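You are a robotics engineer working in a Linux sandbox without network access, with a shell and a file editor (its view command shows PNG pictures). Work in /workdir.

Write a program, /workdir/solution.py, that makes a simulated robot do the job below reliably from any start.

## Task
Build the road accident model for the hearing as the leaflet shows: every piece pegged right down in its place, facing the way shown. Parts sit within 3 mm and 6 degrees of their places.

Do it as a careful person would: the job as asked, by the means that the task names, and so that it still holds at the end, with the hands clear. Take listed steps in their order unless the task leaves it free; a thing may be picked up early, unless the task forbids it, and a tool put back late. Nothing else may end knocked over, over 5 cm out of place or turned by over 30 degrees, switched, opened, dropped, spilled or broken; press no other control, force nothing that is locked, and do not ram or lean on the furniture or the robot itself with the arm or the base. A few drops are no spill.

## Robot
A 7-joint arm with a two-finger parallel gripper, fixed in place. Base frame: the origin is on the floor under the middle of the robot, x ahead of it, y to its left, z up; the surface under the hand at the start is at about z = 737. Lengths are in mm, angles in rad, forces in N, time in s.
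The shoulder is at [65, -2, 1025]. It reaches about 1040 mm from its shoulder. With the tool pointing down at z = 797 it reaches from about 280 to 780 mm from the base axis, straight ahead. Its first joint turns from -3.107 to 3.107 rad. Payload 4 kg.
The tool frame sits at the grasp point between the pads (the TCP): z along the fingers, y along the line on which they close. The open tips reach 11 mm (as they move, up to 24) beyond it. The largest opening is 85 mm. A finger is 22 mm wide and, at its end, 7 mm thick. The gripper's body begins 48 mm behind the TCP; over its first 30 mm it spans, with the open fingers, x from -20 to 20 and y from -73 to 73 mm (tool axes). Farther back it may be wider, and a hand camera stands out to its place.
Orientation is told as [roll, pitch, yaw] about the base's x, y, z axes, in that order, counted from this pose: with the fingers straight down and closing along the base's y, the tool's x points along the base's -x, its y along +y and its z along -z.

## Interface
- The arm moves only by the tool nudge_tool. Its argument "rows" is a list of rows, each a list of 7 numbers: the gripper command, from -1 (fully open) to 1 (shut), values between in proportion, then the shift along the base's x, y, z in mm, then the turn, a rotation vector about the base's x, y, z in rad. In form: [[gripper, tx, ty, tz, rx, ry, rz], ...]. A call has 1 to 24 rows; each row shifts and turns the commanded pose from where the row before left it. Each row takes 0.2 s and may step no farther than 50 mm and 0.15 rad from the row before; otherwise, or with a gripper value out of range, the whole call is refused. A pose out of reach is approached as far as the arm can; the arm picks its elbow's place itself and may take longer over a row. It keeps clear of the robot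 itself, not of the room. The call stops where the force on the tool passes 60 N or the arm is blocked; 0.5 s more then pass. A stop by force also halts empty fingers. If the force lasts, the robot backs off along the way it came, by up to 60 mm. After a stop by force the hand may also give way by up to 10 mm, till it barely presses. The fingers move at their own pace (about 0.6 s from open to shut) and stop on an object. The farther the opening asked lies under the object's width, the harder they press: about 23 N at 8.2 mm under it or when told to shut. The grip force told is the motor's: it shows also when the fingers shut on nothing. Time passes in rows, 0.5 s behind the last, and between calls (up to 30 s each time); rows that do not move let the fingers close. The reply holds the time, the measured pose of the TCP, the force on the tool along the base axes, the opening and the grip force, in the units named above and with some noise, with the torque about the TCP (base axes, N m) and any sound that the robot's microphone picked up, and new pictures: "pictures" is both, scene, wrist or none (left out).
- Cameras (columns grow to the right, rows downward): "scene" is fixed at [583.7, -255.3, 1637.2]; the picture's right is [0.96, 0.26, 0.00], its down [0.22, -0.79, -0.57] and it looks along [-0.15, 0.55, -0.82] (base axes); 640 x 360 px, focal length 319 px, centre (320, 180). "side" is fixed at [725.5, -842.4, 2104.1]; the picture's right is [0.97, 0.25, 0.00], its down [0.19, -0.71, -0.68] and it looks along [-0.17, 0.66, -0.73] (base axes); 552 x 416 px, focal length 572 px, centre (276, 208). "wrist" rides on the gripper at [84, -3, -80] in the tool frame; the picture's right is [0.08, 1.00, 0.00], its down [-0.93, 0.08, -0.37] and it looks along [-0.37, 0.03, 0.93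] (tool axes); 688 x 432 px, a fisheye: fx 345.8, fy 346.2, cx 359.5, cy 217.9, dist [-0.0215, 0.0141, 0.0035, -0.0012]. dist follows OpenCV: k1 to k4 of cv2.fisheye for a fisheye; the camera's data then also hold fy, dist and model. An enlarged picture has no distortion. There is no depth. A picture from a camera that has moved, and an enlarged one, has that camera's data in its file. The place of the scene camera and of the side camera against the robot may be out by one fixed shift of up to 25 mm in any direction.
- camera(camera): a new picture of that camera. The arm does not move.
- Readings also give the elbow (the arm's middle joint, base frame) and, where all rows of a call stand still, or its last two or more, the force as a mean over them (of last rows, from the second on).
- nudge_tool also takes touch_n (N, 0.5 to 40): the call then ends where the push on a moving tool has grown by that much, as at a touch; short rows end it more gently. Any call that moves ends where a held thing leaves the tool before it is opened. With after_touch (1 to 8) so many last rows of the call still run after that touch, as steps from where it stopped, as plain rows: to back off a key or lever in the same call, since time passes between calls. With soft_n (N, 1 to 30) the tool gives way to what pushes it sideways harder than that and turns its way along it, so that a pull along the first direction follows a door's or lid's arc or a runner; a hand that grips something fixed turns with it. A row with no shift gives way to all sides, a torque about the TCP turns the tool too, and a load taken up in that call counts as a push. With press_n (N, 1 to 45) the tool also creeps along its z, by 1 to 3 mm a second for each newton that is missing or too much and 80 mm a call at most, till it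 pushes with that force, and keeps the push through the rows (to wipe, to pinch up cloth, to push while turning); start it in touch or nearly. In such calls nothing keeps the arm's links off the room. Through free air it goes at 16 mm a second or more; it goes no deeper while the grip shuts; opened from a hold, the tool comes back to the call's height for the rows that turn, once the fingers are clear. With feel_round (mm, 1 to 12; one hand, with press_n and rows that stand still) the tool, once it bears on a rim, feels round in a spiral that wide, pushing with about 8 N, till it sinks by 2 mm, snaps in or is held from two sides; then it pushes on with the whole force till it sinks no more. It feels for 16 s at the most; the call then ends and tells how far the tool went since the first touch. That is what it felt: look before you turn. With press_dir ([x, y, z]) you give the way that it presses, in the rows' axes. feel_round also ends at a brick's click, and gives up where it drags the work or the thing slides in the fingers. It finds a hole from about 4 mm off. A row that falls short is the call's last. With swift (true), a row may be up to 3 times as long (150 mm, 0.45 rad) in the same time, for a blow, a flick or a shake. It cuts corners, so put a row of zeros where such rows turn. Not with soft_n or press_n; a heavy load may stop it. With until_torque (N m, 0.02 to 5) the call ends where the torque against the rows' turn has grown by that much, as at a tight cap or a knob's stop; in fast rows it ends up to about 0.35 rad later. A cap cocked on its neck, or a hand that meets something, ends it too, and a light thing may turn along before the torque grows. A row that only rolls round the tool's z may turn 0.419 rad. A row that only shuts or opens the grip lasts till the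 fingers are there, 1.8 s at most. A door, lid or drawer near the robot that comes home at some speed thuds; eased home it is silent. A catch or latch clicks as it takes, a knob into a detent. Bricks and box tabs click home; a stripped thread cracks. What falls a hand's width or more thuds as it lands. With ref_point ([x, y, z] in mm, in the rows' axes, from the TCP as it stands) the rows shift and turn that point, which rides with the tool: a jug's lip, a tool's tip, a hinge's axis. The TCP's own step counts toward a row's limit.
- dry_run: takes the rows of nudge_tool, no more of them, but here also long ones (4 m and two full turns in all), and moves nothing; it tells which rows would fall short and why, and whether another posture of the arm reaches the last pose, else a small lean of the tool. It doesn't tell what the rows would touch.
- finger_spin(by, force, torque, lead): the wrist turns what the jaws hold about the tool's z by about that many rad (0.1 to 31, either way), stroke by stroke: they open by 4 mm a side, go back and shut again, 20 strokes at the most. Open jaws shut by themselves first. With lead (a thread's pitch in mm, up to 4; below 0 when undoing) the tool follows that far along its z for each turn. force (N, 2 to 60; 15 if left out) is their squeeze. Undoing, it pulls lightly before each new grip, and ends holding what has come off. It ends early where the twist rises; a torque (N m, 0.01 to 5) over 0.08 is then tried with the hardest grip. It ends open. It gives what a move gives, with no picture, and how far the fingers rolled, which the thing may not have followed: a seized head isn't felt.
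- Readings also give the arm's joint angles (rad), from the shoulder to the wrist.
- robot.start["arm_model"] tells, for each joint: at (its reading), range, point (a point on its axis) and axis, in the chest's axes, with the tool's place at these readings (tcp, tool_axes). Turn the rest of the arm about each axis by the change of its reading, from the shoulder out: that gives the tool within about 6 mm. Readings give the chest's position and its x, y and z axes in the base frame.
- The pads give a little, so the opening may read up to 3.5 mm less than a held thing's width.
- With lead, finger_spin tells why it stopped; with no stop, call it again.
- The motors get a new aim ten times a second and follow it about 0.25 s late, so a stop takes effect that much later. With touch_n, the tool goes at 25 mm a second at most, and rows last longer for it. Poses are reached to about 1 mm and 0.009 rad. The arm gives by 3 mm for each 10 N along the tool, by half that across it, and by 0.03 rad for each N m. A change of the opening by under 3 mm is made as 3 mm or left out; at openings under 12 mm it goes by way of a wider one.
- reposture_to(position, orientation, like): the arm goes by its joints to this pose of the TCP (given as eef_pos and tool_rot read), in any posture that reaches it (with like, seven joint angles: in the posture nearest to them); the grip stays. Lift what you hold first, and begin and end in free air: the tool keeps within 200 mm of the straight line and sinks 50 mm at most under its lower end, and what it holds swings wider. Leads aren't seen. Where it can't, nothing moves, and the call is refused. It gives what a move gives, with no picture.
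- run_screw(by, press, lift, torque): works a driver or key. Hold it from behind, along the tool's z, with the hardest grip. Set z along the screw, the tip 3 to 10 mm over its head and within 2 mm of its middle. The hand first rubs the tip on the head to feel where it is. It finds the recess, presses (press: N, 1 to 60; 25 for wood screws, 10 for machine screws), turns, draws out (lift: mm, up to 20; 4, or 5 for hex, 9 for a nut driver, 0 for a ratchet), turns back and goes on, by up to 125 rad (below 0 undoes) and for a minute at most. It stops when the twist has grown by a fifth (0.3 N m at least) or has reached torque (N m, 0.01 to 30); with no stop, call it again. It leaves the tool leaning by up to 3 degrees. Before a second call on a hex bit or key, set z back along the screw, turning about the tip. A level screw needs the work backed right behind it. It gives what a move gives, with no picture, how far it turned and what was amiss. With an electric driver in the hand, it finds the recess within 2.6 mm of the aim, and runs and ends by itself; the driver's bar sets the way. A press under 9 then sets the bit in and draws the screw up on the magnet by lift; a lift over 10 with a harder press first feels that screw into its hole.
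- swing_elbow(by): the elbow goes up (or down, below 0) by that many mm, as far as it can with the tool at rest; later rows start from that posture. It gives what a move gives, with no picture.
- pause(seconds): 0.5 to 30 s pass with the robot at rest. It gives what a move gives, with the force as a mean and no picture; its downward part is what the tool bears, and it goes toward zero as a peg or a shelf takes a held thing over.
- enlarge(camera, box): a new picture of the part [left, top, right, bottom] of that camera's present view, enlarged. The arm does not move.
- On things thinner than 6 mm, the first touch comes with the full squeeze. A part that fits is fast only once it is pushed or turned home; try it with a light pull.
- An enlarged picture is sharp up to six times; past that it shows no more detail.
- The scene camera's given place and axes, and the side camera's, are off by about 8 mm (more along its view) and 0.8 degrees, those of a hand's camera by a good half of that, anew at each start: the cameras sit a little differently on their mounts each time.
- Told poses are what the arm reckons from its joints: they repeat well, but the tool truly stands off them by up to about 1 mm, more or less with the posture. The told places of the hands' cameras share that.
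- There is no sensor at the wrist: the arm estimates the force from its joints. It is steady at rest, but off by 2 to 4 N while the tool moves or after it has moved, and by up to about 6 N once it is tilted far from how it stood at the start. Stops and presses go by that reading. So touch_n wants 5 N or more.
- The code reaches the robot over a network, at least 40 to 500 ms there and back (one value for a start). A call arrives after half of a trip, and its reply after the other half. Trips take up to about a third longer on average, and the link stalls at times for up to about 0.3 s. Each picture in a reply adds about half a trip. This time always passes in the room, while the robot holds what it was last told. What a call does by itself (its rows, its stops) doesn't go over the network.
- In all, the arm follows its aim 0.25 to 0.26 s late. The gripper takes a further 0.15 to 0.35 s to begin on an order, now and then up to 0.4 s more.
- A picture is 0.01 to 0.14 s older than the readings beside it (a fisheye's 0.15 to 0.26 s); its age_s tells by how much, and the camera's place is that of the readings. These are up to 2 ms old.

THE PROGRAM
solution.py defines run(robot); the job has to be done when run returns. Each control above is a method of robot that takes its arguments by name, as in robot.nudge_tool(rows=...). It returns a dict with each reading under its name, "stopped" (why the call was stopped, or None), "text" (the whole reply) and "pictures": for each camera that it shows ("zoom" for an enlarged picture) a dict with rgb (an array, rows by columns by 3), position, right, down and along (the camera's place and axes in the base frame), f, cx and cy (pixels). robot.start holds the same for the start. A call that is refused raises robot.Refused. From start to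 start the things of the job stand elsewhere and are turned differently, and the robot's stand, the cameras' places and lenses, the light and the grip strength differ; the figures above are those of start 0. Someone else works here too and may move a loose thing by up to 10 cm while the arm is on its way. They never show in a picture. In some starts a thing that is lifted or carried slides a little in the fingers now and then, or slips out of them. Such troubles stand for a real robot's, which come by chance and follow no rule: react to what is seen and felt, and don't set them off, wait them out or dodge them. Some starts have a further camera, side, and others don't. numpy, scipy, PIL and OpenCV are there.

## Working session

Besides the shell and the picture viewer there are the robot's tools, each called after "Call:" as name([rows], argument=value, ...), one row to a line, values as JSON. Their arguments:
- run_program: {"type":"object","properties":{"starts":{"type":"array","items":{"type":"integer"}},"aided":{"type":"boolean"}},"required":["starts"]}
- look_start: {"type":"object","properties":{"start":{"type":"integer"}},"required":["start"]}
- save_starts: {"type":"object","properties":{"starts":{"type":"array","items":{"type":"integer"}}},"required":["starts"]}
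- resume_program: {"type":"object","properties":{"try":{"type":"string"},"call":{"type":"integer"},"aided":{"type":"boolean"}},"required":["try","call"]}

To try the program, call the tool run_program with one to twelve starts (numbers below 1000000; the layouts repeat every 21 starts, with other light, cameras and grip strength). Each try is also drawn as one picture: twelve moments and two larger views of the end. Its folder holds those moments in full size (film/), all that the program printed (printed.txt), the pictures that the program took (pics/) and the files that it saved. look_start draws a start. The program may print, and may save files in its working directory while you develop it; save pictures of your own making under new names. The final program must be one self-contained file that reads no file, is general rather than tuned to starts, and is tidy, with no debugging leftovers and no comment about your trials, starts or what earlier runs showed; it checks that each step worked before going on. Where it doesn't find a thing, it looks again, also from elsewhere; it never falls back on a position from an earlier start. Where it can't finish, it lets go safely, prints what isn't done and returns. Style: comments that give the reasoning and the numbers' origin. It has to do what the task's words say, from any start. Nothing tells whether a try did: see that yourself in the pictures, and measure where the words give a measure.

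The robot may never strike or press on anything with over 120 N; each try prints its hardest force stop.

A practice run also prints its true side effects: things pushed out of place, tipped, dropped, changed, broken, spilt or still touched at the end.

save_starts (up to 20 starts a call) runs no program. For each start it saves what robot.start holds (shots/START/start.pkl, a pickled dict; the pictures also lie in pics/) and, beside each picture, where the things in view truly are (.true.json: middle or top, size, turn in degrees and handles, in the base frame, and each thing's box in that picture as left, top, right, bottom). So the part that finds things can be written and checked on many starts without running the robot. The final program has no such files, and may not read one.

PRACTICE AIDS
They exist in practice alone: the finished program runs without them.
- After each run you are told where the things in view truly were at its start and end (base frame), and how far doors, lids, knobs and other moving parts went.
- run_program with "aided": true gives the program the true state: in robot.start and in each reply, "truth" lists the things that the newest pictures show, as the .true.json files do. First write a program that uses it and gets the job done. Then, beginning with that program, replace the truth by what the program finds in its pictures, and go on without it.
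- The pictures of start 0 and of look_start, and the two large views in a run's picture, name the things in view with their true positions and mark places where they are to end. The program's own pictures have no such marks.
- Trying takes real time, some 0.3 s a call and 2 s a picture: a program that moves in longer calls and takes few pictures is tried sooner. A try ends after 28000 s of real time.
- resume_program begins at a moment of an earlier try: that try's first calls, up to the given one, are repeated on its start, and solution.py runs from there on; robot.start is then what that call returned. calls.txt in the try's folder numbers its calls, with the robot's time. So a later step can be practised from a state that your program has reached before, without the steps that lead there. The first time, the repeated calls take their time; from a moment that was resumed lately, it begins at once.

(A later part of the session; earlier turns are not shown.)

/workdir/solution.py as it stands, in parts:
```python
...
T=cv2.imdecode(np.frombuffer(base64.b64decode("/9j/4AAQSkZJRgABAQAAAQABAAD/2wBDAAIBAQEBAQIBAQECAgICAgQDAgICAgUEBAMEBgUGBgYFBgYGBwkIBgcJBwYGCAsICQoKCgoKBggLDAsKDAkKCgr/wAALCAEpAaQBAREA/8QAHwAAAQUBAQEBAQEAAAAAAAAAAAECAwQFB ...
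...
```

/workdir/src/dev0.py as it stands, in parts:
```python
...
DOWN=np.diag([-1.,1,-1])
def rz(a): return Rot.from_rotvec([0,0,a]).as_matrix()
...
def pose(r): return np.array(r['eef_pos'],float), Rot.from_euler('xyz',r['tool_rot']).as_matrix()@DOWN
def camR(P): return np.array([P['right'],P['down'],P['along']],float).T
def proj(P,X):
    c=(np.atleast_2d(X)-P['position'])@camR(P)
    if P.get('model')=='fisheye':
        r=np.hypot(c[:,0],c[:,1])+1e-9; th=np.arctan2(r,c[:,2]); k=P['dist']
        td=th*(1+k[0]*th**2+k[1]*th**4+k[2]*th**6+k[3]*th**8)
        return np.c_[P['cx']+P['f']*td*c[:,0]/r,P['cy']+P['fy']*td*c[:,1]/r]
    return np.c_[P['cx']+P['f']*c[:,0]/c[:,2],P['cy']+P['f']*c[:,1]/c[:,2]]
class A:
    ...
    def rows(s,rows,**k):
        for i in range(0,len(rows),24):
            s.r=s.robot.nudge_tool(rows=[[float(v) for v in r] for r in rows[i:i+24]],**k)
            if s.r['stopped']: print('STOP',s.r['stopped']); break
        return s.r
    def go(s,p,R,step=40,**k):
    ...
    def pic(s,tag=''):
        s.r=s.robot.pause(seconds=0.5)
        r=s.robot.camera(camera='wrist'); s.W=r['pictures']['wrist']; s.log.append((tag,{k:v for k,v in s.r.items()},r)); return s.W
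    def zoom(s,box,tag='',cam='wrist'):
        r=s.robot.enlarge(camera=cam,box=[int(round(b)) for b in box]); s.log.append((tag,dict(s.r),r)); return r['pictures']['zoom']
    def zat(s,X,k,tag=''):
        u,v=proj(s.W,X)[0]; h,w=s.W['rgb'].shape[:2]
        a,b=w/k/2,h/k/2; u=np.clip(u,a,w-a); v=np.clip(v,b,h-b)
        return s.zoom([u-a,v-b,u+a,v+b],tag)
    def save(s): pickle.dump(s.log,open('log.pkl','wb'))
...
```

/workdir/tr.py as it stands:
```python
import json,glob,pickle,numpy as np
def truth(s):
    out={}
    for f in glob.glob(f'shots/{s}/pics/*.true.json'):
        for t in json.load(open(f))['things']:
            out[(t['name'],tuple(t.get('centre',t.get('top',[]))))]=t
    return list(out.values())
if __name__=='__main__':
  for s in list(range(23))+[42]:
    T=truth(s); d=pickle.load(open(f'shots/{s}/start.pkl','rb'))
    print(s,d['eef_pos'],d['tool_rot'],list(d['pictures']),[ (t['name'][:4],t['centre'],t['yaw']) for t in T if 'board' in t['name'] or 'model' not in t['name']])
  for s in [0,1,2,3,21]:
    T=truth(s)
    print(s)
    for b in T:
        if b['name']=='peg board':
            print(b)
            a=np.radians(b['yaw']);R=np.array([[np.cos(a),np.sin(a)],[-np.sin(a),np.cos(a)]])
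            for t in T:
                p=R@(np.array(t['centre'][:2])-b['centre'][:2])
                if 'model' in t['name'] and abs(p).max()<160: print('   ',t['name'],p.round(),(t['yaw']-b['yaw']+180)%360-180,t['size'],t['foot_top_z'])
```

View /workdir/m.png

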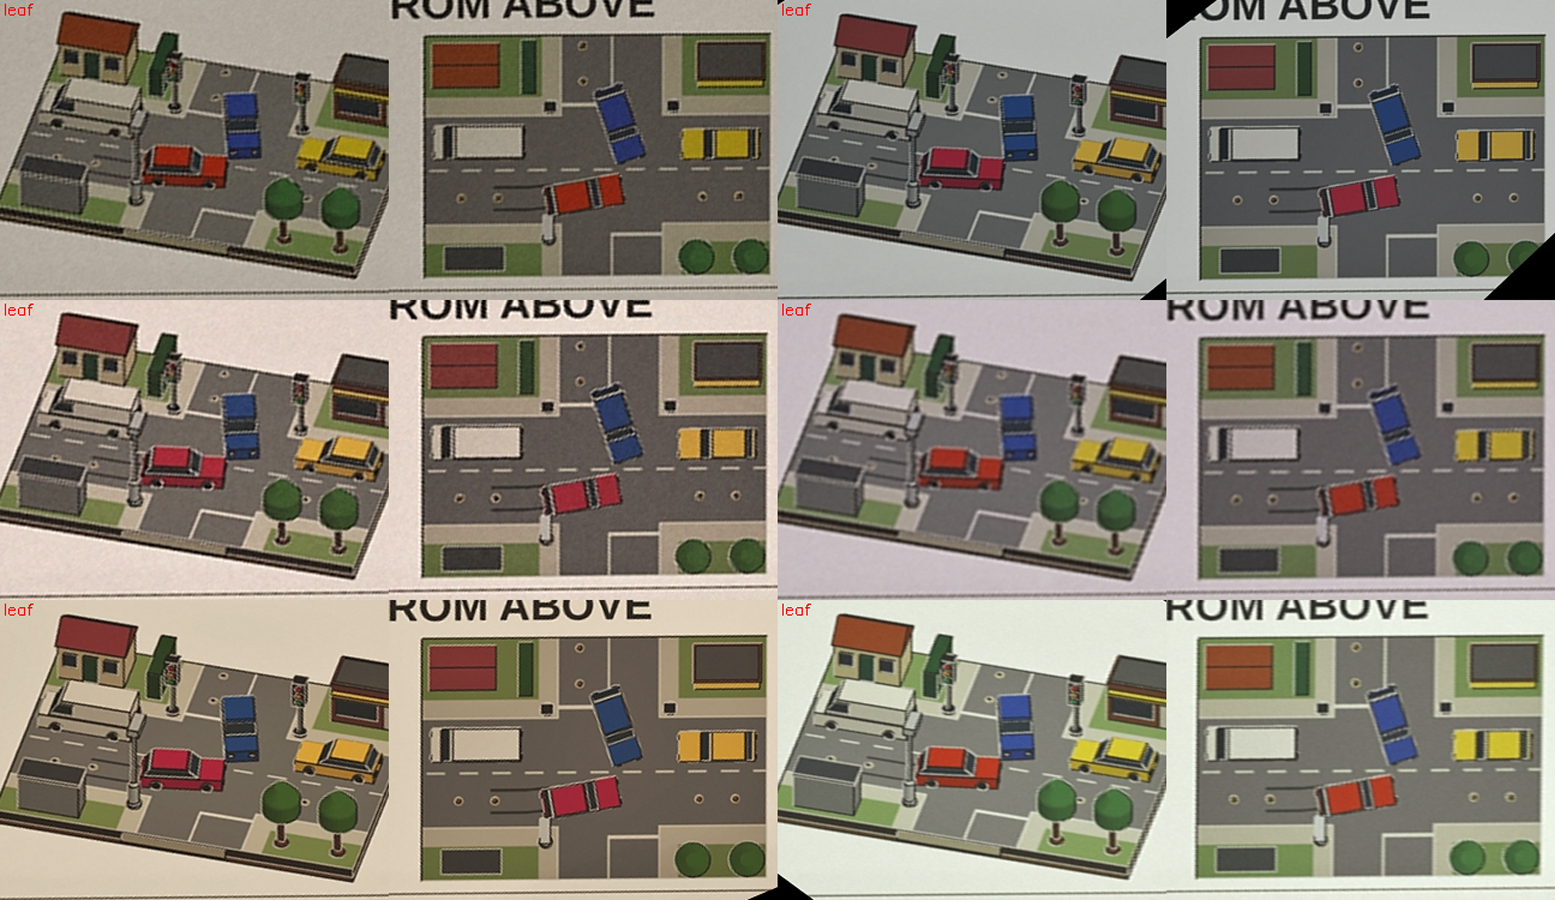

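View /workdir/m2.png

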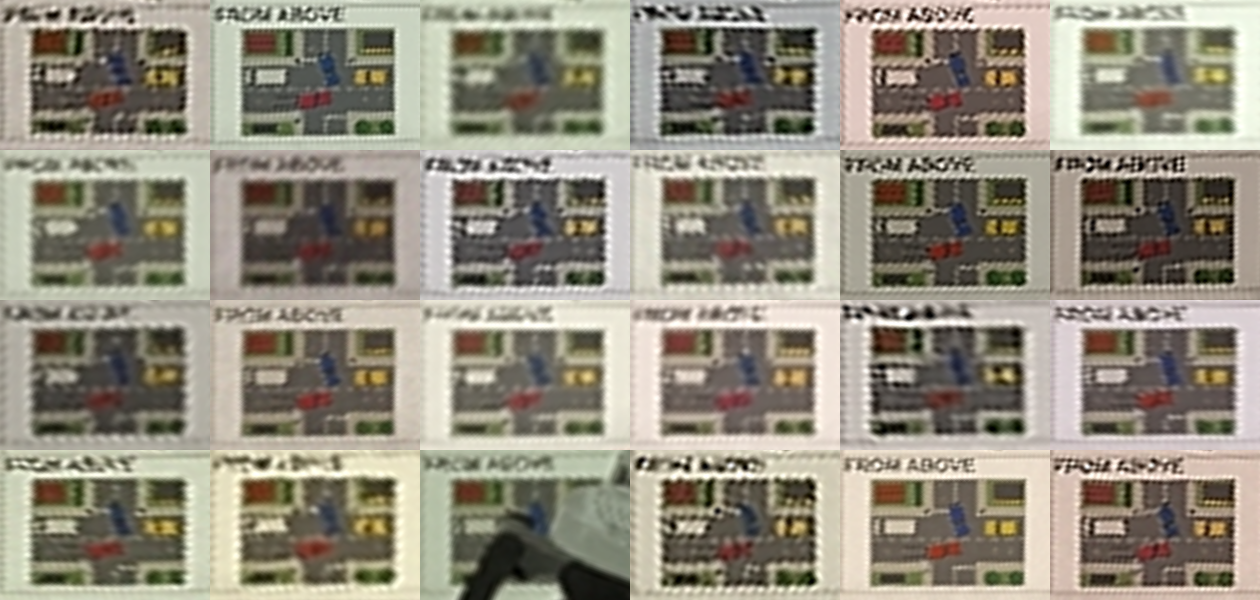

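```bash
cd /workdir
cat > b1.py <<'E'
import sys; sys.path.insert(0,'src')
from dev0 import *
L=pickle.load(open('runs/004_start3/log.pkl','rb'))
def ortho(P,R,t,x0,x1,y0,y1,s):
    xs=np.arange(x0,x1,1/s);ys=np.arange(y1,y0,-1/s);X,Y=np.meshgrid(xs,ys)
    uv=proj(P,np.c_[X.ravel(),Y.ravel(),0*X.ravel()]@R.T+t).astype(np.float32).reshape(*X.shape,2)
    return cv2.remap(P['rgb'],uv,None,cv2.INTER_LINEAR)
Z=[r['pictures']['zoom'] for t,_,r in L if t=='board' and 'zoom' in r['pictures']]
print({k:v for k,v in Z[1].items() if k!='rgb'});print({k:v for k,v in Z[2].items() if k!='rgb'}); print(L[-1][2].keys())
o=ortho(Z[14],rz(np.radians(-40)),[503,358,756],-200,200,-145,145,2.37)
cv2.imwrite('m.png',np.hstack([o[:688],Z[15]['rgb'][:o.shape[0]]])[:,:,::-1])
E
python3 b1.py; cat runs/004_start3/calls.txt | head -8
```

```text
{'position': array([ 454.3,  334.9, 1077.3]), 'right': array([-0.3447,  0.9364,  0.065 ]), 'down': array([0.9179, 0.3218, 0.2319]), 'along': array([ 0.1962,  0.1396, -0.9706]), 'f': 638.5, 'cx': 175.3, 'cy': 635.4, 'age_s': 0.213}
{'position': array([ 454.3,  334.9, 1077.3]), 'right': array([-0.3447,  0.9364,  0.065 ]), 'down': array([0.9179, 0.3219, 0.2318]), 'along': array([ 0.1962,  0.1396, -0.9706]), 'f': 626.2, 'cx': 33.4, 'cy': 412.9, 'age_s': 0.22}
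dict_keys(['stopped', 'text', '1.62 times; it has an f, cx and cy of its own', 'truth', 'pictures'])
1 2.1 s nudge_tool
2 3.5 s pause
3 3.9 s camera
4 4.5 s enlarge
5 5.1 s enlarge
6 5.7 s enlarge
7 6.3 s enlarge
8 6.9 s enlarge
```

View /workdir/m.png

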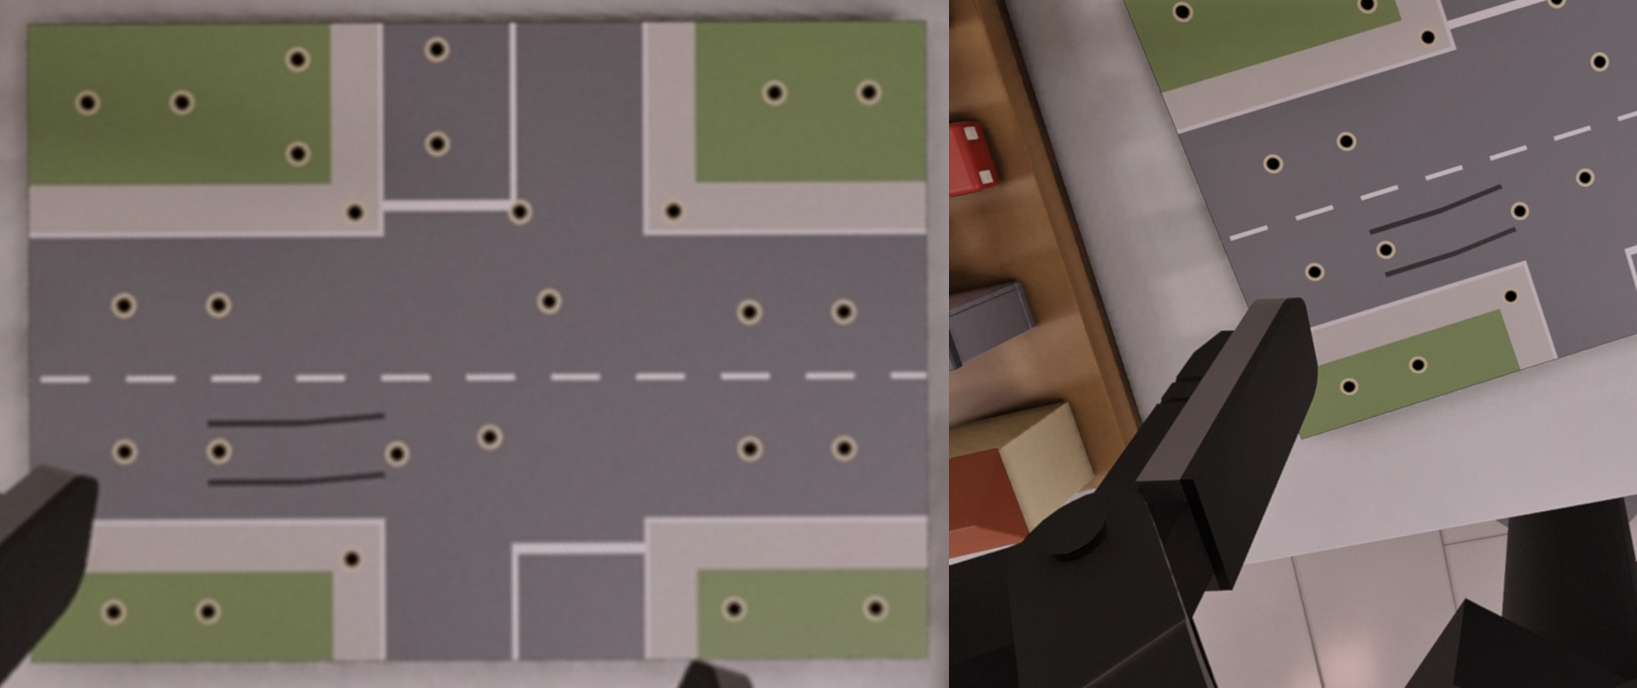

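```bash
cd /workdir; cat > b2.py <<'E'
import sys; sys.path.insert(0,'src')
from dev0 import *
from scipy.optimize import least_squares
np.set_printoptions(suppress=True,linewidth=170)
L=pickle.load(open('runs/004_start3/log.pkl','rb'))
H=np.array([(-165,101),(-125,101),(-76,119),(-76,79),(-17,123),(-17,83),(125,104),(165,104),(-52,54),(83,54),(18,54),(30,16),(-150,16),(-110,16),(114,12),(154,12),(-150,-46),(-110,-46),(-34.7,-47.5),(4.7,-40.5),(114,-46),(154,-46),(-54,-92),(-155,-114),(-115,-114),(107,-114),(167,-114)],float)
R=rz(np.radians(-40));t=np.array([503,358,756.])
obs=[];views=[];rad=[]
for tag,rd,r in L:
    if tag!='board': continue
    P=list(r['pictures'].values())[0]
    if 'model' in P: views.append(rd)
    g=P['rgb'].astype(np.float32).mean(2)
    for i,h in enumerate(H):
        c=h.copy()
        a=np.arange(-10,10.01,.25);X,Y=np.meshgrid(a,a)
        uv=proj(P,np.c_[X.ravel()+c[0],Y.ravel()+c[1],0*X.ravel()]@R.T+t).astype(np.float32).reshape(*X.shape,2)
        if uv.min()<0 or uv[...,0].max()>g.shape[1]-1 or uv[...,1].max()>g.shape[0]-1: continue
        o=cv2.GaussianBlur(cv2.remap(g,uv,None,1),(0,0),6);k=o.argmin();c+=[X.flat[k],Y.flat[k]]
        for it in range(2):
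            an=np.arange(32)*np.pi/16;rr=np.arange(1,5.2,.1);D=np.c_[np.cos(an),np.sin(an)]
            Q=c+D[:,None]*rr[None,:,None]
            uv=proj(P,np.c_[Q.reshape(-1,2),np.zeros(Q.size//2)]@R.T+t).astype(np.float32).reshape(32,-1,2)
            o=cv2.remap(g,uv,None,cv2.INTER_CUBIC);lo=np.median(o[:,0]);hi=o.max(1)
            th=(lo+np.median(hi))/2;k=np.maximum((o>th).argmax(1),1);j=np.arange(32)
            e=rr[k-1]+.1*(th-o[j,k-1])/(o[j,k]-o[j,k-1]+1e-6)
            A_=np.c_[D,np.ones(32)];s=np.linalg.lstsq(A_,e,rcond=None)[0];c+=np.clip(s[:2],-2,2)
        if np.std(A_@s-e)<.12 and hi.min()>lo+40:
            obs.append((len(views)-1,P,i,proj(P,R@[*c,0]+t)[0]));rad.append(s[2])
print(len(obs),np.median(rad))
def run(obs,free,pv):
  def res(x,raw=False):
    Rb=R@Rot.from_rotvec(x[:3]).as_matrix();tb=t+x[3:6];dR=Rot.from_rotvec(x[6:9]).as_matrix();dt=x[9:12];Hh=H+x[12:66].reshape(-1,2);V=x[66:90].reshape(4,6)
    o=[]
    for v,P,i,uv in obs:
        C=camR(P);Q=dict(P);C2=Rot.from_rotvec(V[v,:3]).as_matrix()@C@dR;Q.update(position=P['position']+C@dt+V[v,3:],right=C2[:,0],down=C2[:,1],along=C2[:,2])
        o.append(proj(Q,Rb@[*Hh[i],0]+tb)[0]+(x[90:92] if 'model' not in P else x[92:94])-uv)
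    if raw: return np.array(o)
    return np.r_[np.ravel(o)/.2,x[12:66]/free,(V/[.002,.002,.002,.5,.5,.5]).ravel()/pv,x[90:]]
  s=least_squares(res,np.zeros(94),x_scale='jac');x=s.x
  o=res(x,True);f=np.array(['model' in q[1] for q in obs])
  print('rms zoom',o[~f].std(),'fish',o[f].std());print(x[:12].round(4),x[90:].round(2));print(x[66:90].reshape(4,6).round(4));return H+x[12:66].reshape(-1,2)
run(obs,1,1e-3);print(run(obs,1,1).round(2).tolist())
for tag,rd,r in L:
    P=list(r['pictures'].values())[0]
    if 'model' in P:
        p,Rt=pose(rd);print(Rt.T@(P['position']-p),Rot.from_matrix(Rt.T@camR(P)).as_rotvec())
E
python3 b2.py
```

```text
514 3.1391423852589373
rms zoom 0.06789255628532835 fish 0.0790500237734191
[-0.0014 -0.0012 -0.0135  0.4566 -0.0058 -0.437  -0.0025 -0.0014  0.0185 -1.5386  0.4631  1.026 ] [-0.33 -0.34 -0.71 -0.71]
[[ 0.     -0.     -0.      0.      0.0001  0.    ]
 [-0.      0.     -0.     -0.     -0.     -0.    ]
 [ 0.      0.      0.     -0.      0.0001 -0.    ]
 [-0.     -0.     -0.      0.     -0.0001 -0.    ]]
rms zoom 0.03330166314812513 fish 0.07681373589530827
[-0.0013 -0.001  -0.0003  0.4473 -0.0116  1.119  -0.0018  0.0015  0.0057 -2.0416  0.8847 -1.0228] [-0.34 -0.34 -0.71 -0.71]
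[[ 0.     -0.0001 -0.0002 -0.023   0.0154  0.0699]
 [-0.0001  0.     -0.      0.0234 -0.0203 -0.0297]
 [ 0.0002 -0.0001  0.0004 -0.0193  0.0151  0.0101]
 [-0.0001  0.0002 -0.0002  0.0189 -0.0101 -0.0504]]
[[-164.69, 101.19], [-124.83, 101.17], [-76.0, 119.08], [-76.0, 79.24], [-17.2, 123.04], [-17.22, 83.2], [125.23, 104.07], [165.07, 104.06], [-52.1, 54.34], [82.37, 54.31], [17.5, 54.34], [29.71, 16.5], [-149.75, 15.56], [-109.89, 15.54], [114.23, 11.5], [154.07, 11.49], [-149.77, -46.16], [-109.9, -46.16], [-34.84, -47.68], [4.31, -40.72], [114.22, -46.22], [154.05, -46.23], [-54.12, -91.96], [-154.75, -113.85], [-114.91, -113.85], [107.23, -113.9], [166.98, -113.91]]
[ 78.70106364   0.88690831 -77.75478104] [-0.39040771 -0.28890778  1.52467622]
[ 78.57323675   0.7504453  -77.57334142] [-0.39009619 -0.29014049  1.52507682]
[ 78.60998661   0.58203962 -77.77911825] [-0.39044111 -0.29117462  1.5237105 ]
[ 78.63017161   0.76655618 -77.73563214] [-0.39250893 -0.28925118  1.52448146]
[ 78.55095447   0.36100585 -77.92449696] [-0.39033234 -0.28620998  1.52482905]
```

```bash
cd /workdir; python3 - <<'E'
from tr import *
for s in list(range(23))+[42]:
    T=truth(s); N={t['name'].replace('model ','').replace('bus ','').replace('street ',''):t for t in T}
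    r=lambda t:int(np.hypot(t['centre'][0]-60,t['centre'][1]))
    def rel(a,b,n):
        d=np.array(N[b]['centre'])-N[a]['centre'];y=np.degrees(np.arctan2(d[1],d[0]))-90
        return int(np.hypot(*d[:2])),[int(round((N[k]['yaw']-y)/180))%2 for k in n]
    J=N['junction board'];a=np.radians(J['yaw']);R=np.array([[np.cos(a),-np.sin(a)],[np.sin(a),np.cos(a)]])
    print(s,len(T),rel('van','hedge',['van','hedge','shop','lamp']),rel('shelter','house',['shelter','house']),{k[:5]:r(t) for k,t in N.items() if r(t)>700 and 'lea' not in k},[int(np.linalg.norm(R@p+J['centre'][:2]-[60,0])) for p in [(145,104),(-145,101),(-76,99),(-54,-92)]])
E
cat >> src/dev0.py <<'E'
def look(a,X,dist,az,el,rolls=np.arange(0,6.28,.2)):
    "camera at azimuth az / elevation el from X"
    p,R=pose(a.robot.start);W=a.robot.start['pictures']['wrist'];Rc=R.T@camR(W);tc=R.T@(W['position']-p)
    z=-np.array([np.cos(az)*np.cos(el),np.sin(az)*np.cos(el),np.sin(el)]);x=np.array([-np.sin(az),np.cos(az),0]);C=np.c_[x,np.cross(z,x),z]
    best=None
    for ro in rolls:
        R=C@rz(ro)@Rc.T;p=X-dist*z-R@tc;w=p-310*R[:,2];d=np.linalg.norm(w-[60,0,1025])
        j7=(np.arctan2(-R[0,1],R[1,1])-np.arctan2(p[1],p[0]-60))%(2*np.pi)-np.pi
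        if d>715 or d<400 or abs(j7)>2.6 or p[2]<905: continue
        c=np.arccos(-R[2,2])+.05*abs(j7)
        if best is None or c<best[0]: best=(c,p,R)
    if best is None: print('no view',az,el); return False
    a.go(best[1],best[2]); return True
E
cat src/dev0.py - > solution.py <<'E'
def run(robot):
    a=A(robot); TT=robot.start['truth']; T={t['name']:t for t in TT}
    B=np.array(T['junction board']['centre'])+[0,0,9]
    for ro,d,el in ((1.5,330,1.5),(3,230,1.3),(4.5,300,1.2),(0,260,1.4),(2.2,240,1.1)):
        if look(a,B,d,3.7,el,[ro]): a.pic('board'); a.zoom([150,0,540,390],'board')
    a.go(B+[0,0,170],rz(-1.)@DOWN)
    for row in [[0,0,0]]*2+[[.3,0,0]]*4+[[-.3,0,0]]*4+[[0,.3,0]]*3+[[0,0,-.3]]*3+[[0,0,-5],[0,0,5]]:
        r=a.rows([[-1,*row,0,0,0]]);print(row,r['eef_pos'],r['tool_rot'],r['contact_force'])
    for c in ('scene','side'):
        u,v=proj(robot.start['pictures'][c],B+[0,0,240])[0];a.zoom([u-50,v-50,u+50,v+50],'hand',c)
    for key in ('model hedge','model bus shelter'):
        ps=[t for t in TT if 'model' in t['name'] and np.linalg.norm(np.array(t['centre'])-T[key]['centre'])<250]
        c=np.mean([t['centre'] for t in ps],0);r=np.arctan2(c[1],c[0]-60)
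        for az,el,d in ((3.14,1.5,260),(1.5,.9,290),(2.2,.55,300),(3.14,.6,300),(4.1,.55,300),(4.8,.9,290)):
            if look(a,c,d,r+az,el):
                a.pic('all')
                for t in ps: a.zat(t['centre'],688/(a.W['f']*(max(t['size'])+35)/np.linalg.norm(a.W['position']-t['centre'])),t)
        look(a,c,300,r+3.14,1.5)
    a.save()
E
sed -i 's/a,b=w\/k\/2,h\/k\/2/a=b=min(w\/k\/2,h\/2)/' solution.py src/dev0.py
```

```text
0 15 (80, [1, 1, 0, 0]) (79, [1, 1]) {'shop': 724, 'tree': 711, 'house': 733} [671, 637, 631, 440]
1 15 (79, [1, 1, 0, 0]) (79, [1, 1]) {'shop': 747, 'tree': 734, 'house': 759} [718, 640, 645, 463]
2 15 (79, [1, 1, 0, 0]) (79, [1, 1]) {'shop': 760, 'tree': 737, 'house': 741} [668, 736, 707, 523]
3 15 (79, [1, 1, 0, 0]) (79, [1, 1]) {'traff': 721, 'yello': 733} [710, 660, 658, 470]
4 14 (79, [1, 1, 0, 0]) (80, [1, 0]) {'shop': 735, 'traff': 722, 'tree': 747, 'house': 709} [743, 689, 689, 501]
5 15 (79, [1, 1, 0, 0]) (80, [1, 1]) {'shop': 725, 'tree': 750, 'shelt': 724, 'house': 797} [689, 701, 684, 492]
6 15 (80, [1, 1, 0, 0]) (80, [1, 1]) {'blue ': 732, 'traff': 718, 'lamp': 712, 'yello': 702} [669, 637, 630, 439]
7 15 (79, [1, 1, 0, 0]) (79, [1, 1]) {'shop': 724, 'tree': 713, 'house': 745} [720, 696, 688, 497]
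8 15 (79, [1, 1, 0, 0]) (80, [1, 1]) {'tree': 749, 'shelt': 720, 'house': 792} [627, 689, 661, 476]
9 15 (79, [1, 1, 0, 0]) (79, [1, 0]) {'blue ': 803, 'van': 726, 'lamp': 711} [766, 665, 677, 502]
10 15 (79, [1, 1, 0, 0]) (80, [1, 1]) {'blue ': 750, 'lamp': 723} [672, 649, 640, 449]
11 16 (79, [1, 1, 0, 0]) (79, [1, 1]) {'tree': 726, 'house': 706} [721, 677, 674, 484]
12 15 (79, [0, 1, 0, 0]) (79, [1, 1]) {'shop': 755, 'tree': 750, 'shelt': 716, 'house': 787} [624, 655, 633, 443]
13 15 (81, [1, 1, 0, 0]) (79, [1, 1]) {'hedge': 702, 'shop': 769, 'house': 743} [766, 703, 705, 519]
14 15 (79, [1, 1, 0, 0]) (79, [1, 1]) {'traff': 713, 'tree': 775, 'shelt': 740, 'house': 810} [621, 651, 630, 440]
15 15 (79, [1, 1, 0, 0]) (79, [1, 1]) {'tree': 761, 'shelt': 735, 'house': 808} [705, 651, 650, 462]
16 15 (79, [1, 1, 0, 0]) (80, [1, 1]) {'tree': 727, 'house': 769} [723, 710, 699, 507]
17 15 (79, [1, 0, 0, 0]) (80, [1, 1]) {'shop': 710, 'tree': 736, 'shelt': 706, 'house': 778} [667, 660, 648, 455]
18 15 (80, [1, 1, 0, 0]) (80, [1, 0]) {'shop': 702, 'tree': 735, 'house': 767} [657, 608, 605, 416]
19 14 (80, [1, 1, 0, 0]) (80, [1, 1]) {'shop': 725, 'tree': 759, 'shelt': 735, 'house': 809} [657, 650, 637, 445]
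20 15 (79, [1, 1, 0, 0]) (79, [1, 1]) {'tree': 749, 'shelt': 719, 'house': 791} [688, 673, 662, 470]
21 15 (80, [1, 1, 0, 0]) (79, [1, 1]) {'shop': 724, 'tree': 711, 'house': 733} [671, 637, 631, 440]
22 15 (79, [1, 1, 0, 0]) (79, [1, 1]) {'shop': 747, 'tree': 734, 'house': 759} [718, 640, 645, 463]
42 14 (80, [1, 1, 0, 0]) (79, [1, 1]) {'shop': 724, 'tree': 711, 'house': 733} [671, 637, 631, 440]
```

Call:
run_program(starts=[3], aided=true)

```text
start 3: the program ran to its end; ended at 150 s after 131 calls; force stops 0; side effects: none; picture: runs/006_start3/film.png
truly, at the start (base frame, mm): junction board middle [503.0, 358.0, 747.0], turned -40.0 degrees; blue model car middle [721.0, 167.0, 766.0], turned -48.0 degrees; model van middle [662.0, 113.0, 773.0], turned -48.0 degrees; model hedge middle [603.0, 59.0, 769.0], turned -48.0 degrees; model shop middle [546.0, 8.0, 777.0], turned 132.0 degrees; model traffic light middle [739.0, 59.0, 789.0], turned -62.0 degrees; model street lamp middle [686.0, 11.0, 804.0], turned 132.0 degrees; model tree middle [620.0, -49.0, 792.0], turned 117.0 degrees; yellow model car middle [359.0, 670.0, 766.0], turned -46.0 degrees; red model car middle [302.0, 615.0, 766.0], turned -46.0 degrees; model bus shelter middle [244.0, 559.0, 775.0], turned -46.0 degrees; model house middle [187.0, 503.0, 784.0], turned -45.0 degrees; model traffic light middle [252.0, 695.0, 789.0], turned -157.0 degrees; model tree middle [195.0, 639.0, 792.0], turned -137.0 degrees; leaflet middle [781.0, 483.0, 871.0], turned -54.0 degrees
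truly, at the end (base frame, mm): junction board middle [503.0, 358.0, 747.0], turned -40.0 degrees; blue model car middle [721.0, 167.0, 766.0], turned -48.0 degrees; model van middle [662.0, 113.0, 773.0], turned -48.0 degrees; model hedge middle [603.0, 59.0, 769.0], turned -48.0 degrees; model shop middle [546.0, 8.0, 777.0], turned 132.0 degrees; model traffic light middle [739.0, 59.0, 789.0], turned -62.0 degrees; model street lamp middle [686.0, 11.0, 804.0], turned 132.0 degrees; model tree middle [620.0, -49.0, 792.0], turned 117.0 degrees; yellow model car middle [359.0, 670.0, 766.0], turned -46.0 degrees; red model car middle [302.0, 615.0, 766.0], turned -46.0 degrees; model bus shelter middle [244.0, 559.0, 775.0], turned -46.0 degrees; model house middle [187.0, 503.0, 784.0], turned -45.0 degrees; model traffic light middle [252.0, 695.0, 789.0], turned -157.0 degrees; model tree middle [195.0, 639.0, 792.0], turned -137.0 degrees; peg board middle [252.0, 608.0, 747.0], turned 134.0 degrees
25.6] [-0.002, -0.003, -1.0] [-0.5, -1.7, -0.6]
[-0.3, 0, 0] [503.4, 358.0, 925.7] [-0.002, -0.003, -1.002] [-0.5, -1.6, -0.7]
[0, 0.3, 0] [503.6, 359.2, 925.6] [-0.001, -0.003, -1.0] [-0.6, -1.8, -0.8]
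[0, 0.3, 0] [503.6, 359.0, 925.6] [-0.001, -0.003, -1.0] [-0.7, -1.8, -0.8]
[0, 0.3, 0] [503.6, 359.1, 925.6] [-0.002, -0.003, -1.002] [-0.6, -1.8, -0.8]
[0, 0, -0.3] [503.6, 359.0, 925.6] [-0.002, -0.003, -1.002] [-0.7, -1.9, -0.8]
[0, 0, -0.3] [503.6, 359.0, 925.6] [-0.002, -0.003, -1.002] [-0.6, -1.9, -0.8]
[0, 0, -0.3] [503.6, 359.1, 924.7] [-0.002, -0.003, -1.002] [-1.0, -1.2, -0.1]
[0, 0, -5] [503.7, 359.2, 919.5] [-0.004, -0.003, -1.002] [-0.7, -1.4, -0.6]
[0, 0, 5] [503.8, 359.4, 925.1] [0.0, -0.003, -1.002] [-1.6, -1.5, -0.4]
go [658.   15.7 938.6] err [-0.8  0.1 -0.3] [0.004 0.    0.003] [-0.171, 1.025, -0.155, 0.623, -0.185, 1.754, 2.231] [-1.0, 0.2, -0.7] 46.4
go [635.1 140.9 949.5] err [ 0.6 -0.6  0.7] [ 0.004 -0.001 -0.002] [0.478, 0.77, 0.264, 1.056, 0.054, 1.344, 1.028] [-1.6, -2.4, -0.3] 55.7
go [542.6 153.8 914.1] err [-0.6 -0.   0.3] [ 0.003 -0.003  0.002] [0.88, 0.553, 0.34, 1.784, 0.578, 0.78, 1.035] [-0.9, -1.6, 0.6] 64.4
no view 3.2282952099725235 0.6
go [588.4 -80.5 916.4] err [-1.1 -0.1  0.8] [ 0.006 -0.004 -0.003] [0.012, 0.714, 0.806, 1.656, -1.143, 1.323, -0.986] [-2.5, -0.7, -2.1] 78.8
go [678.8 -30.9 951.2] err [-0.4  0.6  0.3] [-0.003  0.002  0.004] [0.112, 0.925, 0.764, 0.88, -0.791, 1.623, -1.028] [-2.0, -0.5, -1.1] 87.5
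go [655.2  15.4 978.5] err [ 1.4 -0.1  1. ] [0.005 0.004 0.002] [-0.12, 1.016, 0.035, 0.499, -0.34, 1.895, 2.243] [-3.1, -1.9, -1.6] 101.7
go [234.1 569.  932.3] err [0.  2.  0.1] [-0.008  0.    -0.005] [1.403, 0.497, 0.237, 1.738, -0.433, 0.452, 0.361] [-0.4, 0.3, 0.7] 106.2
go [167.8 630.5 946.7] err [ 0.1  0.7 -0.9] [ 0.003  0.002 -0.003] [1.569, 0.906, 0.162, 0.789, 0.112, 1.468, 1.016] [0.3, -0.7, -0.1] 115.8
go [120.  550.3 911.3] err [ 0.3 -1.  -0.4] [ 0.001 -0.002 -0.001] [1.74, 0.625, -0.044, 1.625, 0.784, 0.923, 0.937] [0.0, -0.6, 0.8] 124.6
no view 4.400827259664915 0.6
go [353.8 501.5 913.7] err [-139.5   28.9   -0.3] [-0.132 -0.09   2.555] [1.431, 1.175, 0.215, 0.431, 0.044, 2.053, 0.222] [-1.9, -1.3, 0.2] 134.8
go [343.1 604.1 948.4] err [-126.2  -72.4  -33.6] [-0.317  0.189  1.785] [1.417, 1.169, 0.209, 0.431, 0.028, 2.047, 0.195] [-2.4, -1.4, 0.5] 141.7
go [233.2 566.3 972.2] err [-0.1 -0.1 -0.7] [ 0.001  0.004 -0.004] [1.251, 0.428, 0.023, 1.698, -0.168, 0.515, 0.129] [0.7, 0.3, -2.4] 150.3
```

```bash
cd /workdir; head -18 runs/006_start3/printed.txt; python3 - <<'E'
import pickle,cv2,numpy as np
L=pickle.load(open('runs/006_start3/log.pkl','rb'))
ims=[r['pictures']['zoom']['rgb'] for t,_,r in L if t=='hand']
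cv2.imwrite('m2.png',np.hstack([i[:360] for i in ims])[:,:,::-1])
ims=[(t['name'],cv2.resize(r['pictures']['zoom']['rgb'],(280,280),interpolation=cv2.INTER_AREA)) for t,_,r in L if isinstance(t,dict)]
print(len(ims))
A=[i[1] for i in ims[:35]]
cv2.imwrite('m.png',np.vstack([np.hstack(A[i:i+7]) for i in range(0,35,7)])[:,:,::-1])
E
```

```text
go [473.1 384.9 982.5] err [-0.1 -2.5  0.6] [ 0.    -0.002 -0.003] [1.471, 0.813, 1.011, 1.244, -0.225, 1.272, -1.606] [-0.6, -0.1, -0.5] 8.2
no view 3.7 1.3
go [463.6 287.4 939.6] err [0.5 1.3 0.6] [ 0.003 -0.003 -0.   ] [0.096, 0.499, -0.361, 1.717, -0.367, 0.843, 2.225] [-2.5, 0.6, -0.2] 18.0
no view 3.7 1.4
no view 3.7 1.1
go [503. 358. 926.] err [ 0.6  0.4 -0.4] [-0.006  0.001 -0.004] [0.663, 0.717, -0.031, 1.203, 0.026, 1.227, 1.443] [0.1, -1.1, -0.6] 22.5
[0, 0, 0] [503.4, 358.0, 925.9] [-0.002, -0.003, -1.0] [-0.1, -1.2, -0.6]
[0, 0, 0] [503.4, 358.0, 925.7] [-0.002, -0.003, -1.0] [-0.1, -1.2, -0.6]
[0.3, 0, 0] [503.4, 358.0, 925.8] [-0.002, -0.003, -1.0] [-0.1, -1.2, -0.5]
[0.3, 0, 0] [503.4, 358.0, 925.8] [-0.002, -0.003, -1.0] [-0.1, -1.2, -0.5]
[0.3, 0, 0] [504.6, 357.8, 925.7] [-0.001, -0.004, -1.002] [-0.8, -0.8, -1.0]
[0.3, 0, 0] [504.5, 357.9, 925.7] [-0.002, -0.003, -1.0] [-0.8, -0.8, -1.0]
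[-0.3, 0, 0] [504.5, 357.9, 925.7] [-0.002, -0.003, -1.0] [-0.9, -0.9, -1.1]
[-0.3, 0, 0] [504.5, 357.9, 925.7] [-0.002, -0.004, -1.002] [-0.8, -0.8, -1.0]
[-0.3, 0, 0] [503.3, 358.0, 925.6] [-0.002, -0.003, -1.0] [-0.5, -1.7, -0.6]
[-0.3, 0, 0] [503.4, 358.0, 925.7] [-0.002, -0.003, -1.002] [-0.5, -1.6, -0.7]
[0, 0.3, 0] [503.6, 359.2, 925.6] [-0.001, -0.003, -1.0] [-0.6, -1.8, -0.8]
[0, 0.3, 0] [503.6, 359.0, 925.6] [-0.001, -0.003, -1.0] [-0.7, -1.8, -0.8]
65
```

View /workdir/m.png

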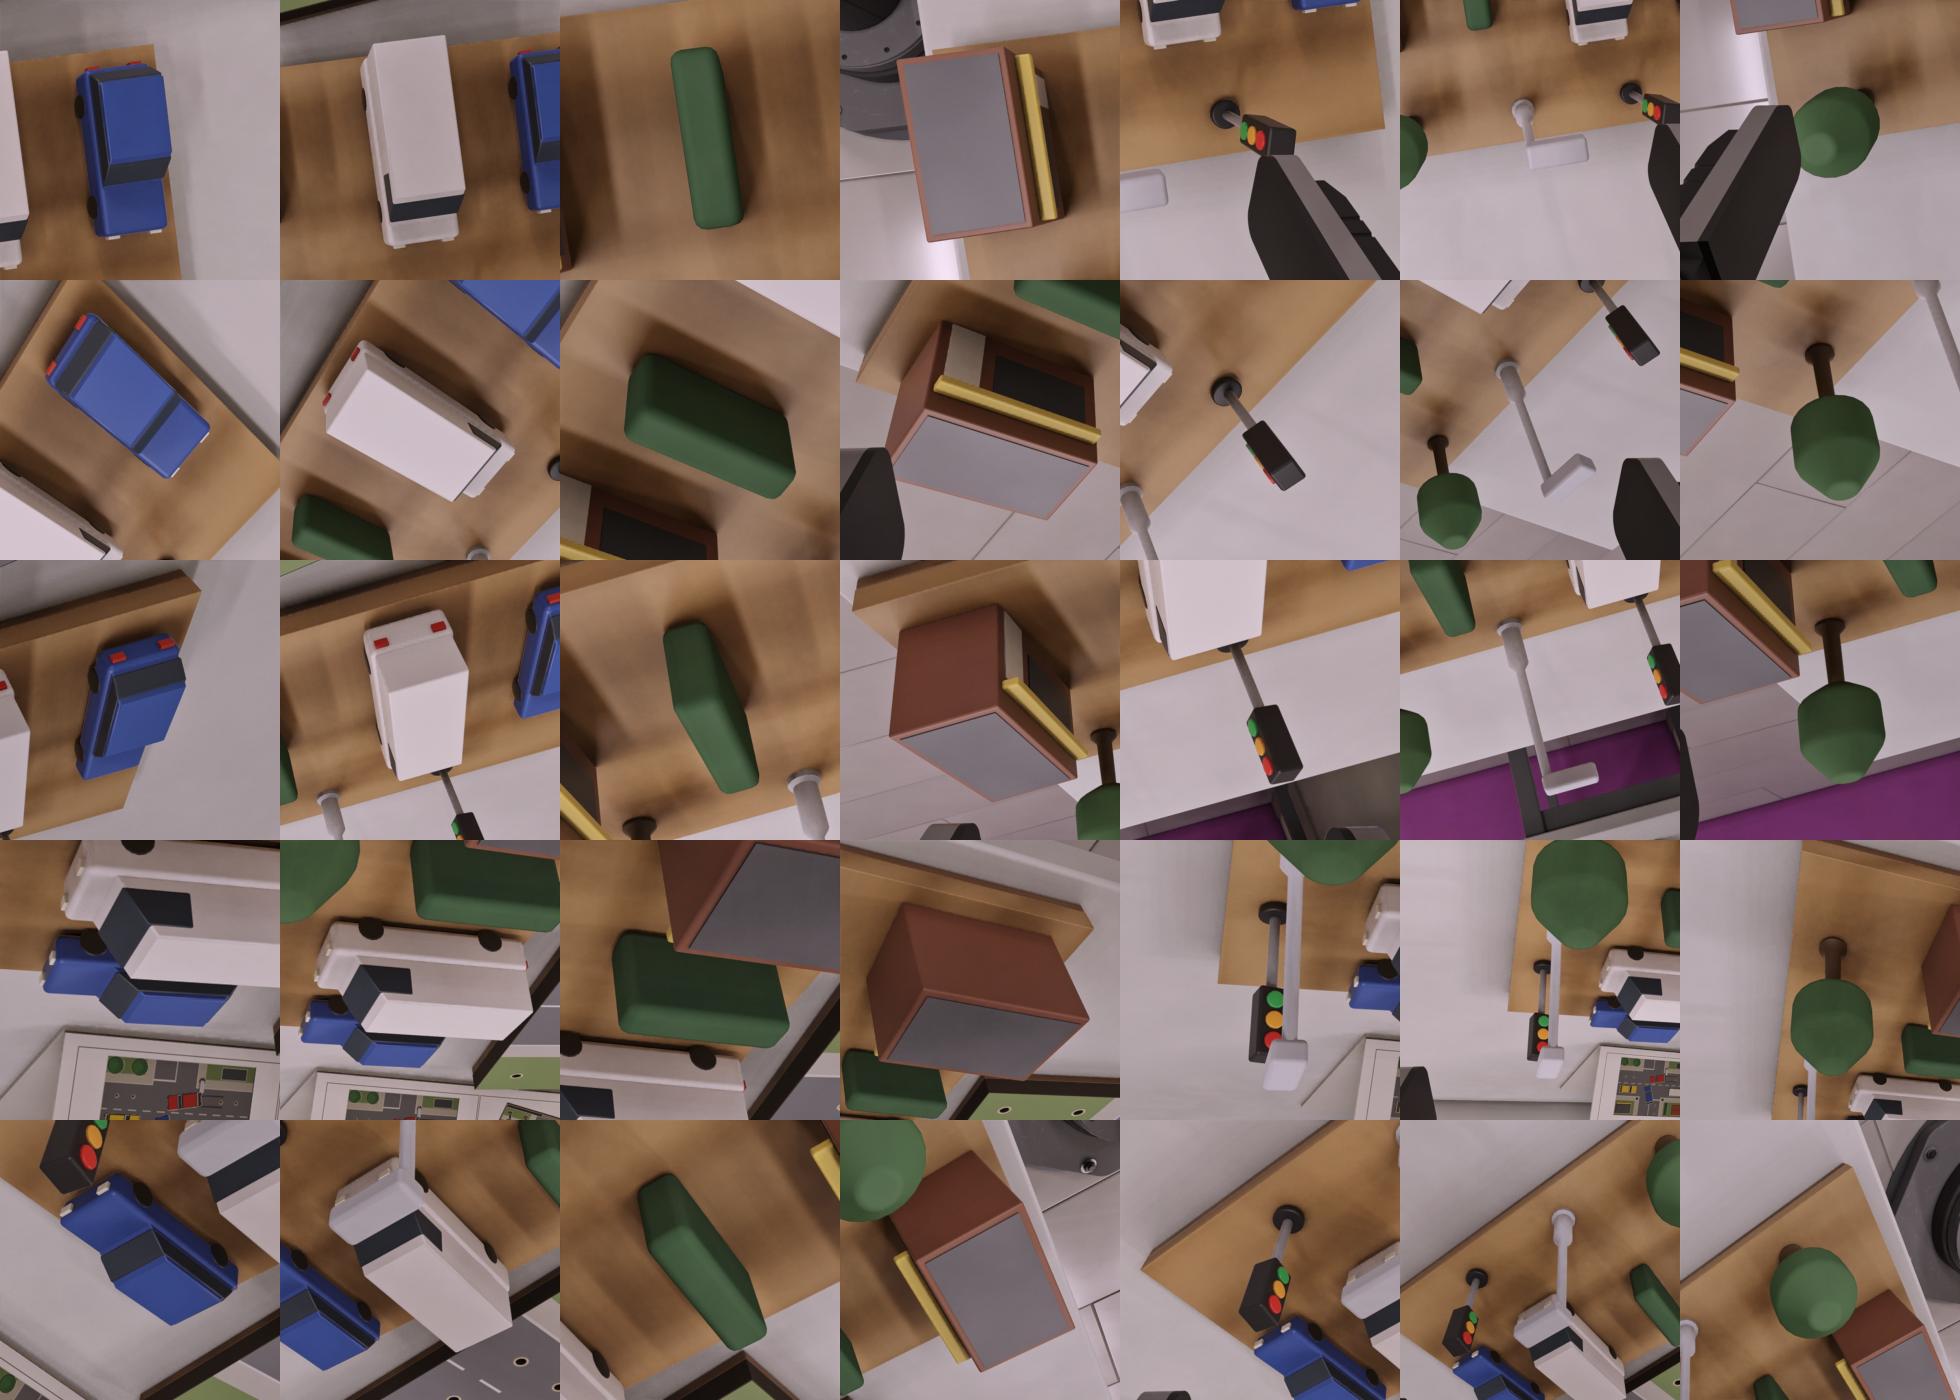

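View /workdir/m2.png

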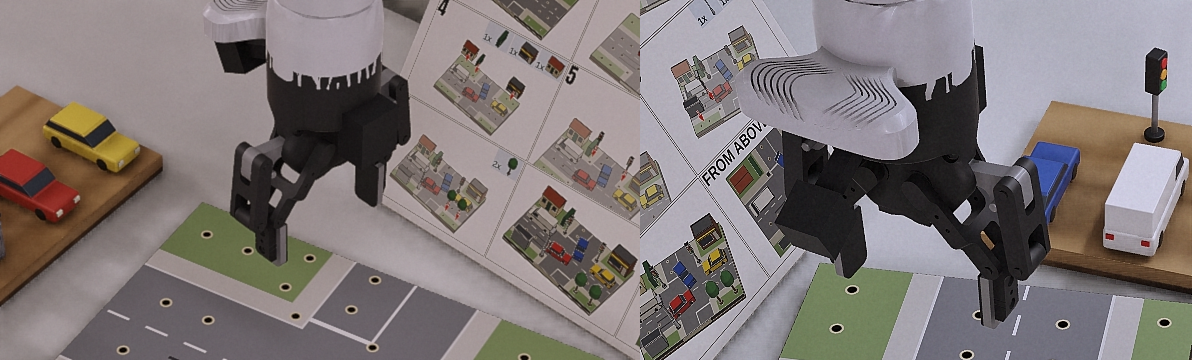

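```bash
cd /workdir; python3 - <<'E'
import pickle,cv2,numpy as np
L=pickle.load(open('runs/006_start3/log.pkl','rb'))
ims=[(t['name'],cv2.resize(r['pictures']['zoom']['rgb'],(330,330),interpolation=cv2.INTER_AREA)[::-1,::-1]) for t,_,r in L if isinstance(t,dict)]
cv2.imwrite('m.png',np.vstack([np.hstack([i for n,i in ims if k in n]) for k in ('house','shelter','red')])[:,:,::-1])
E
```

```text
(no output)
```

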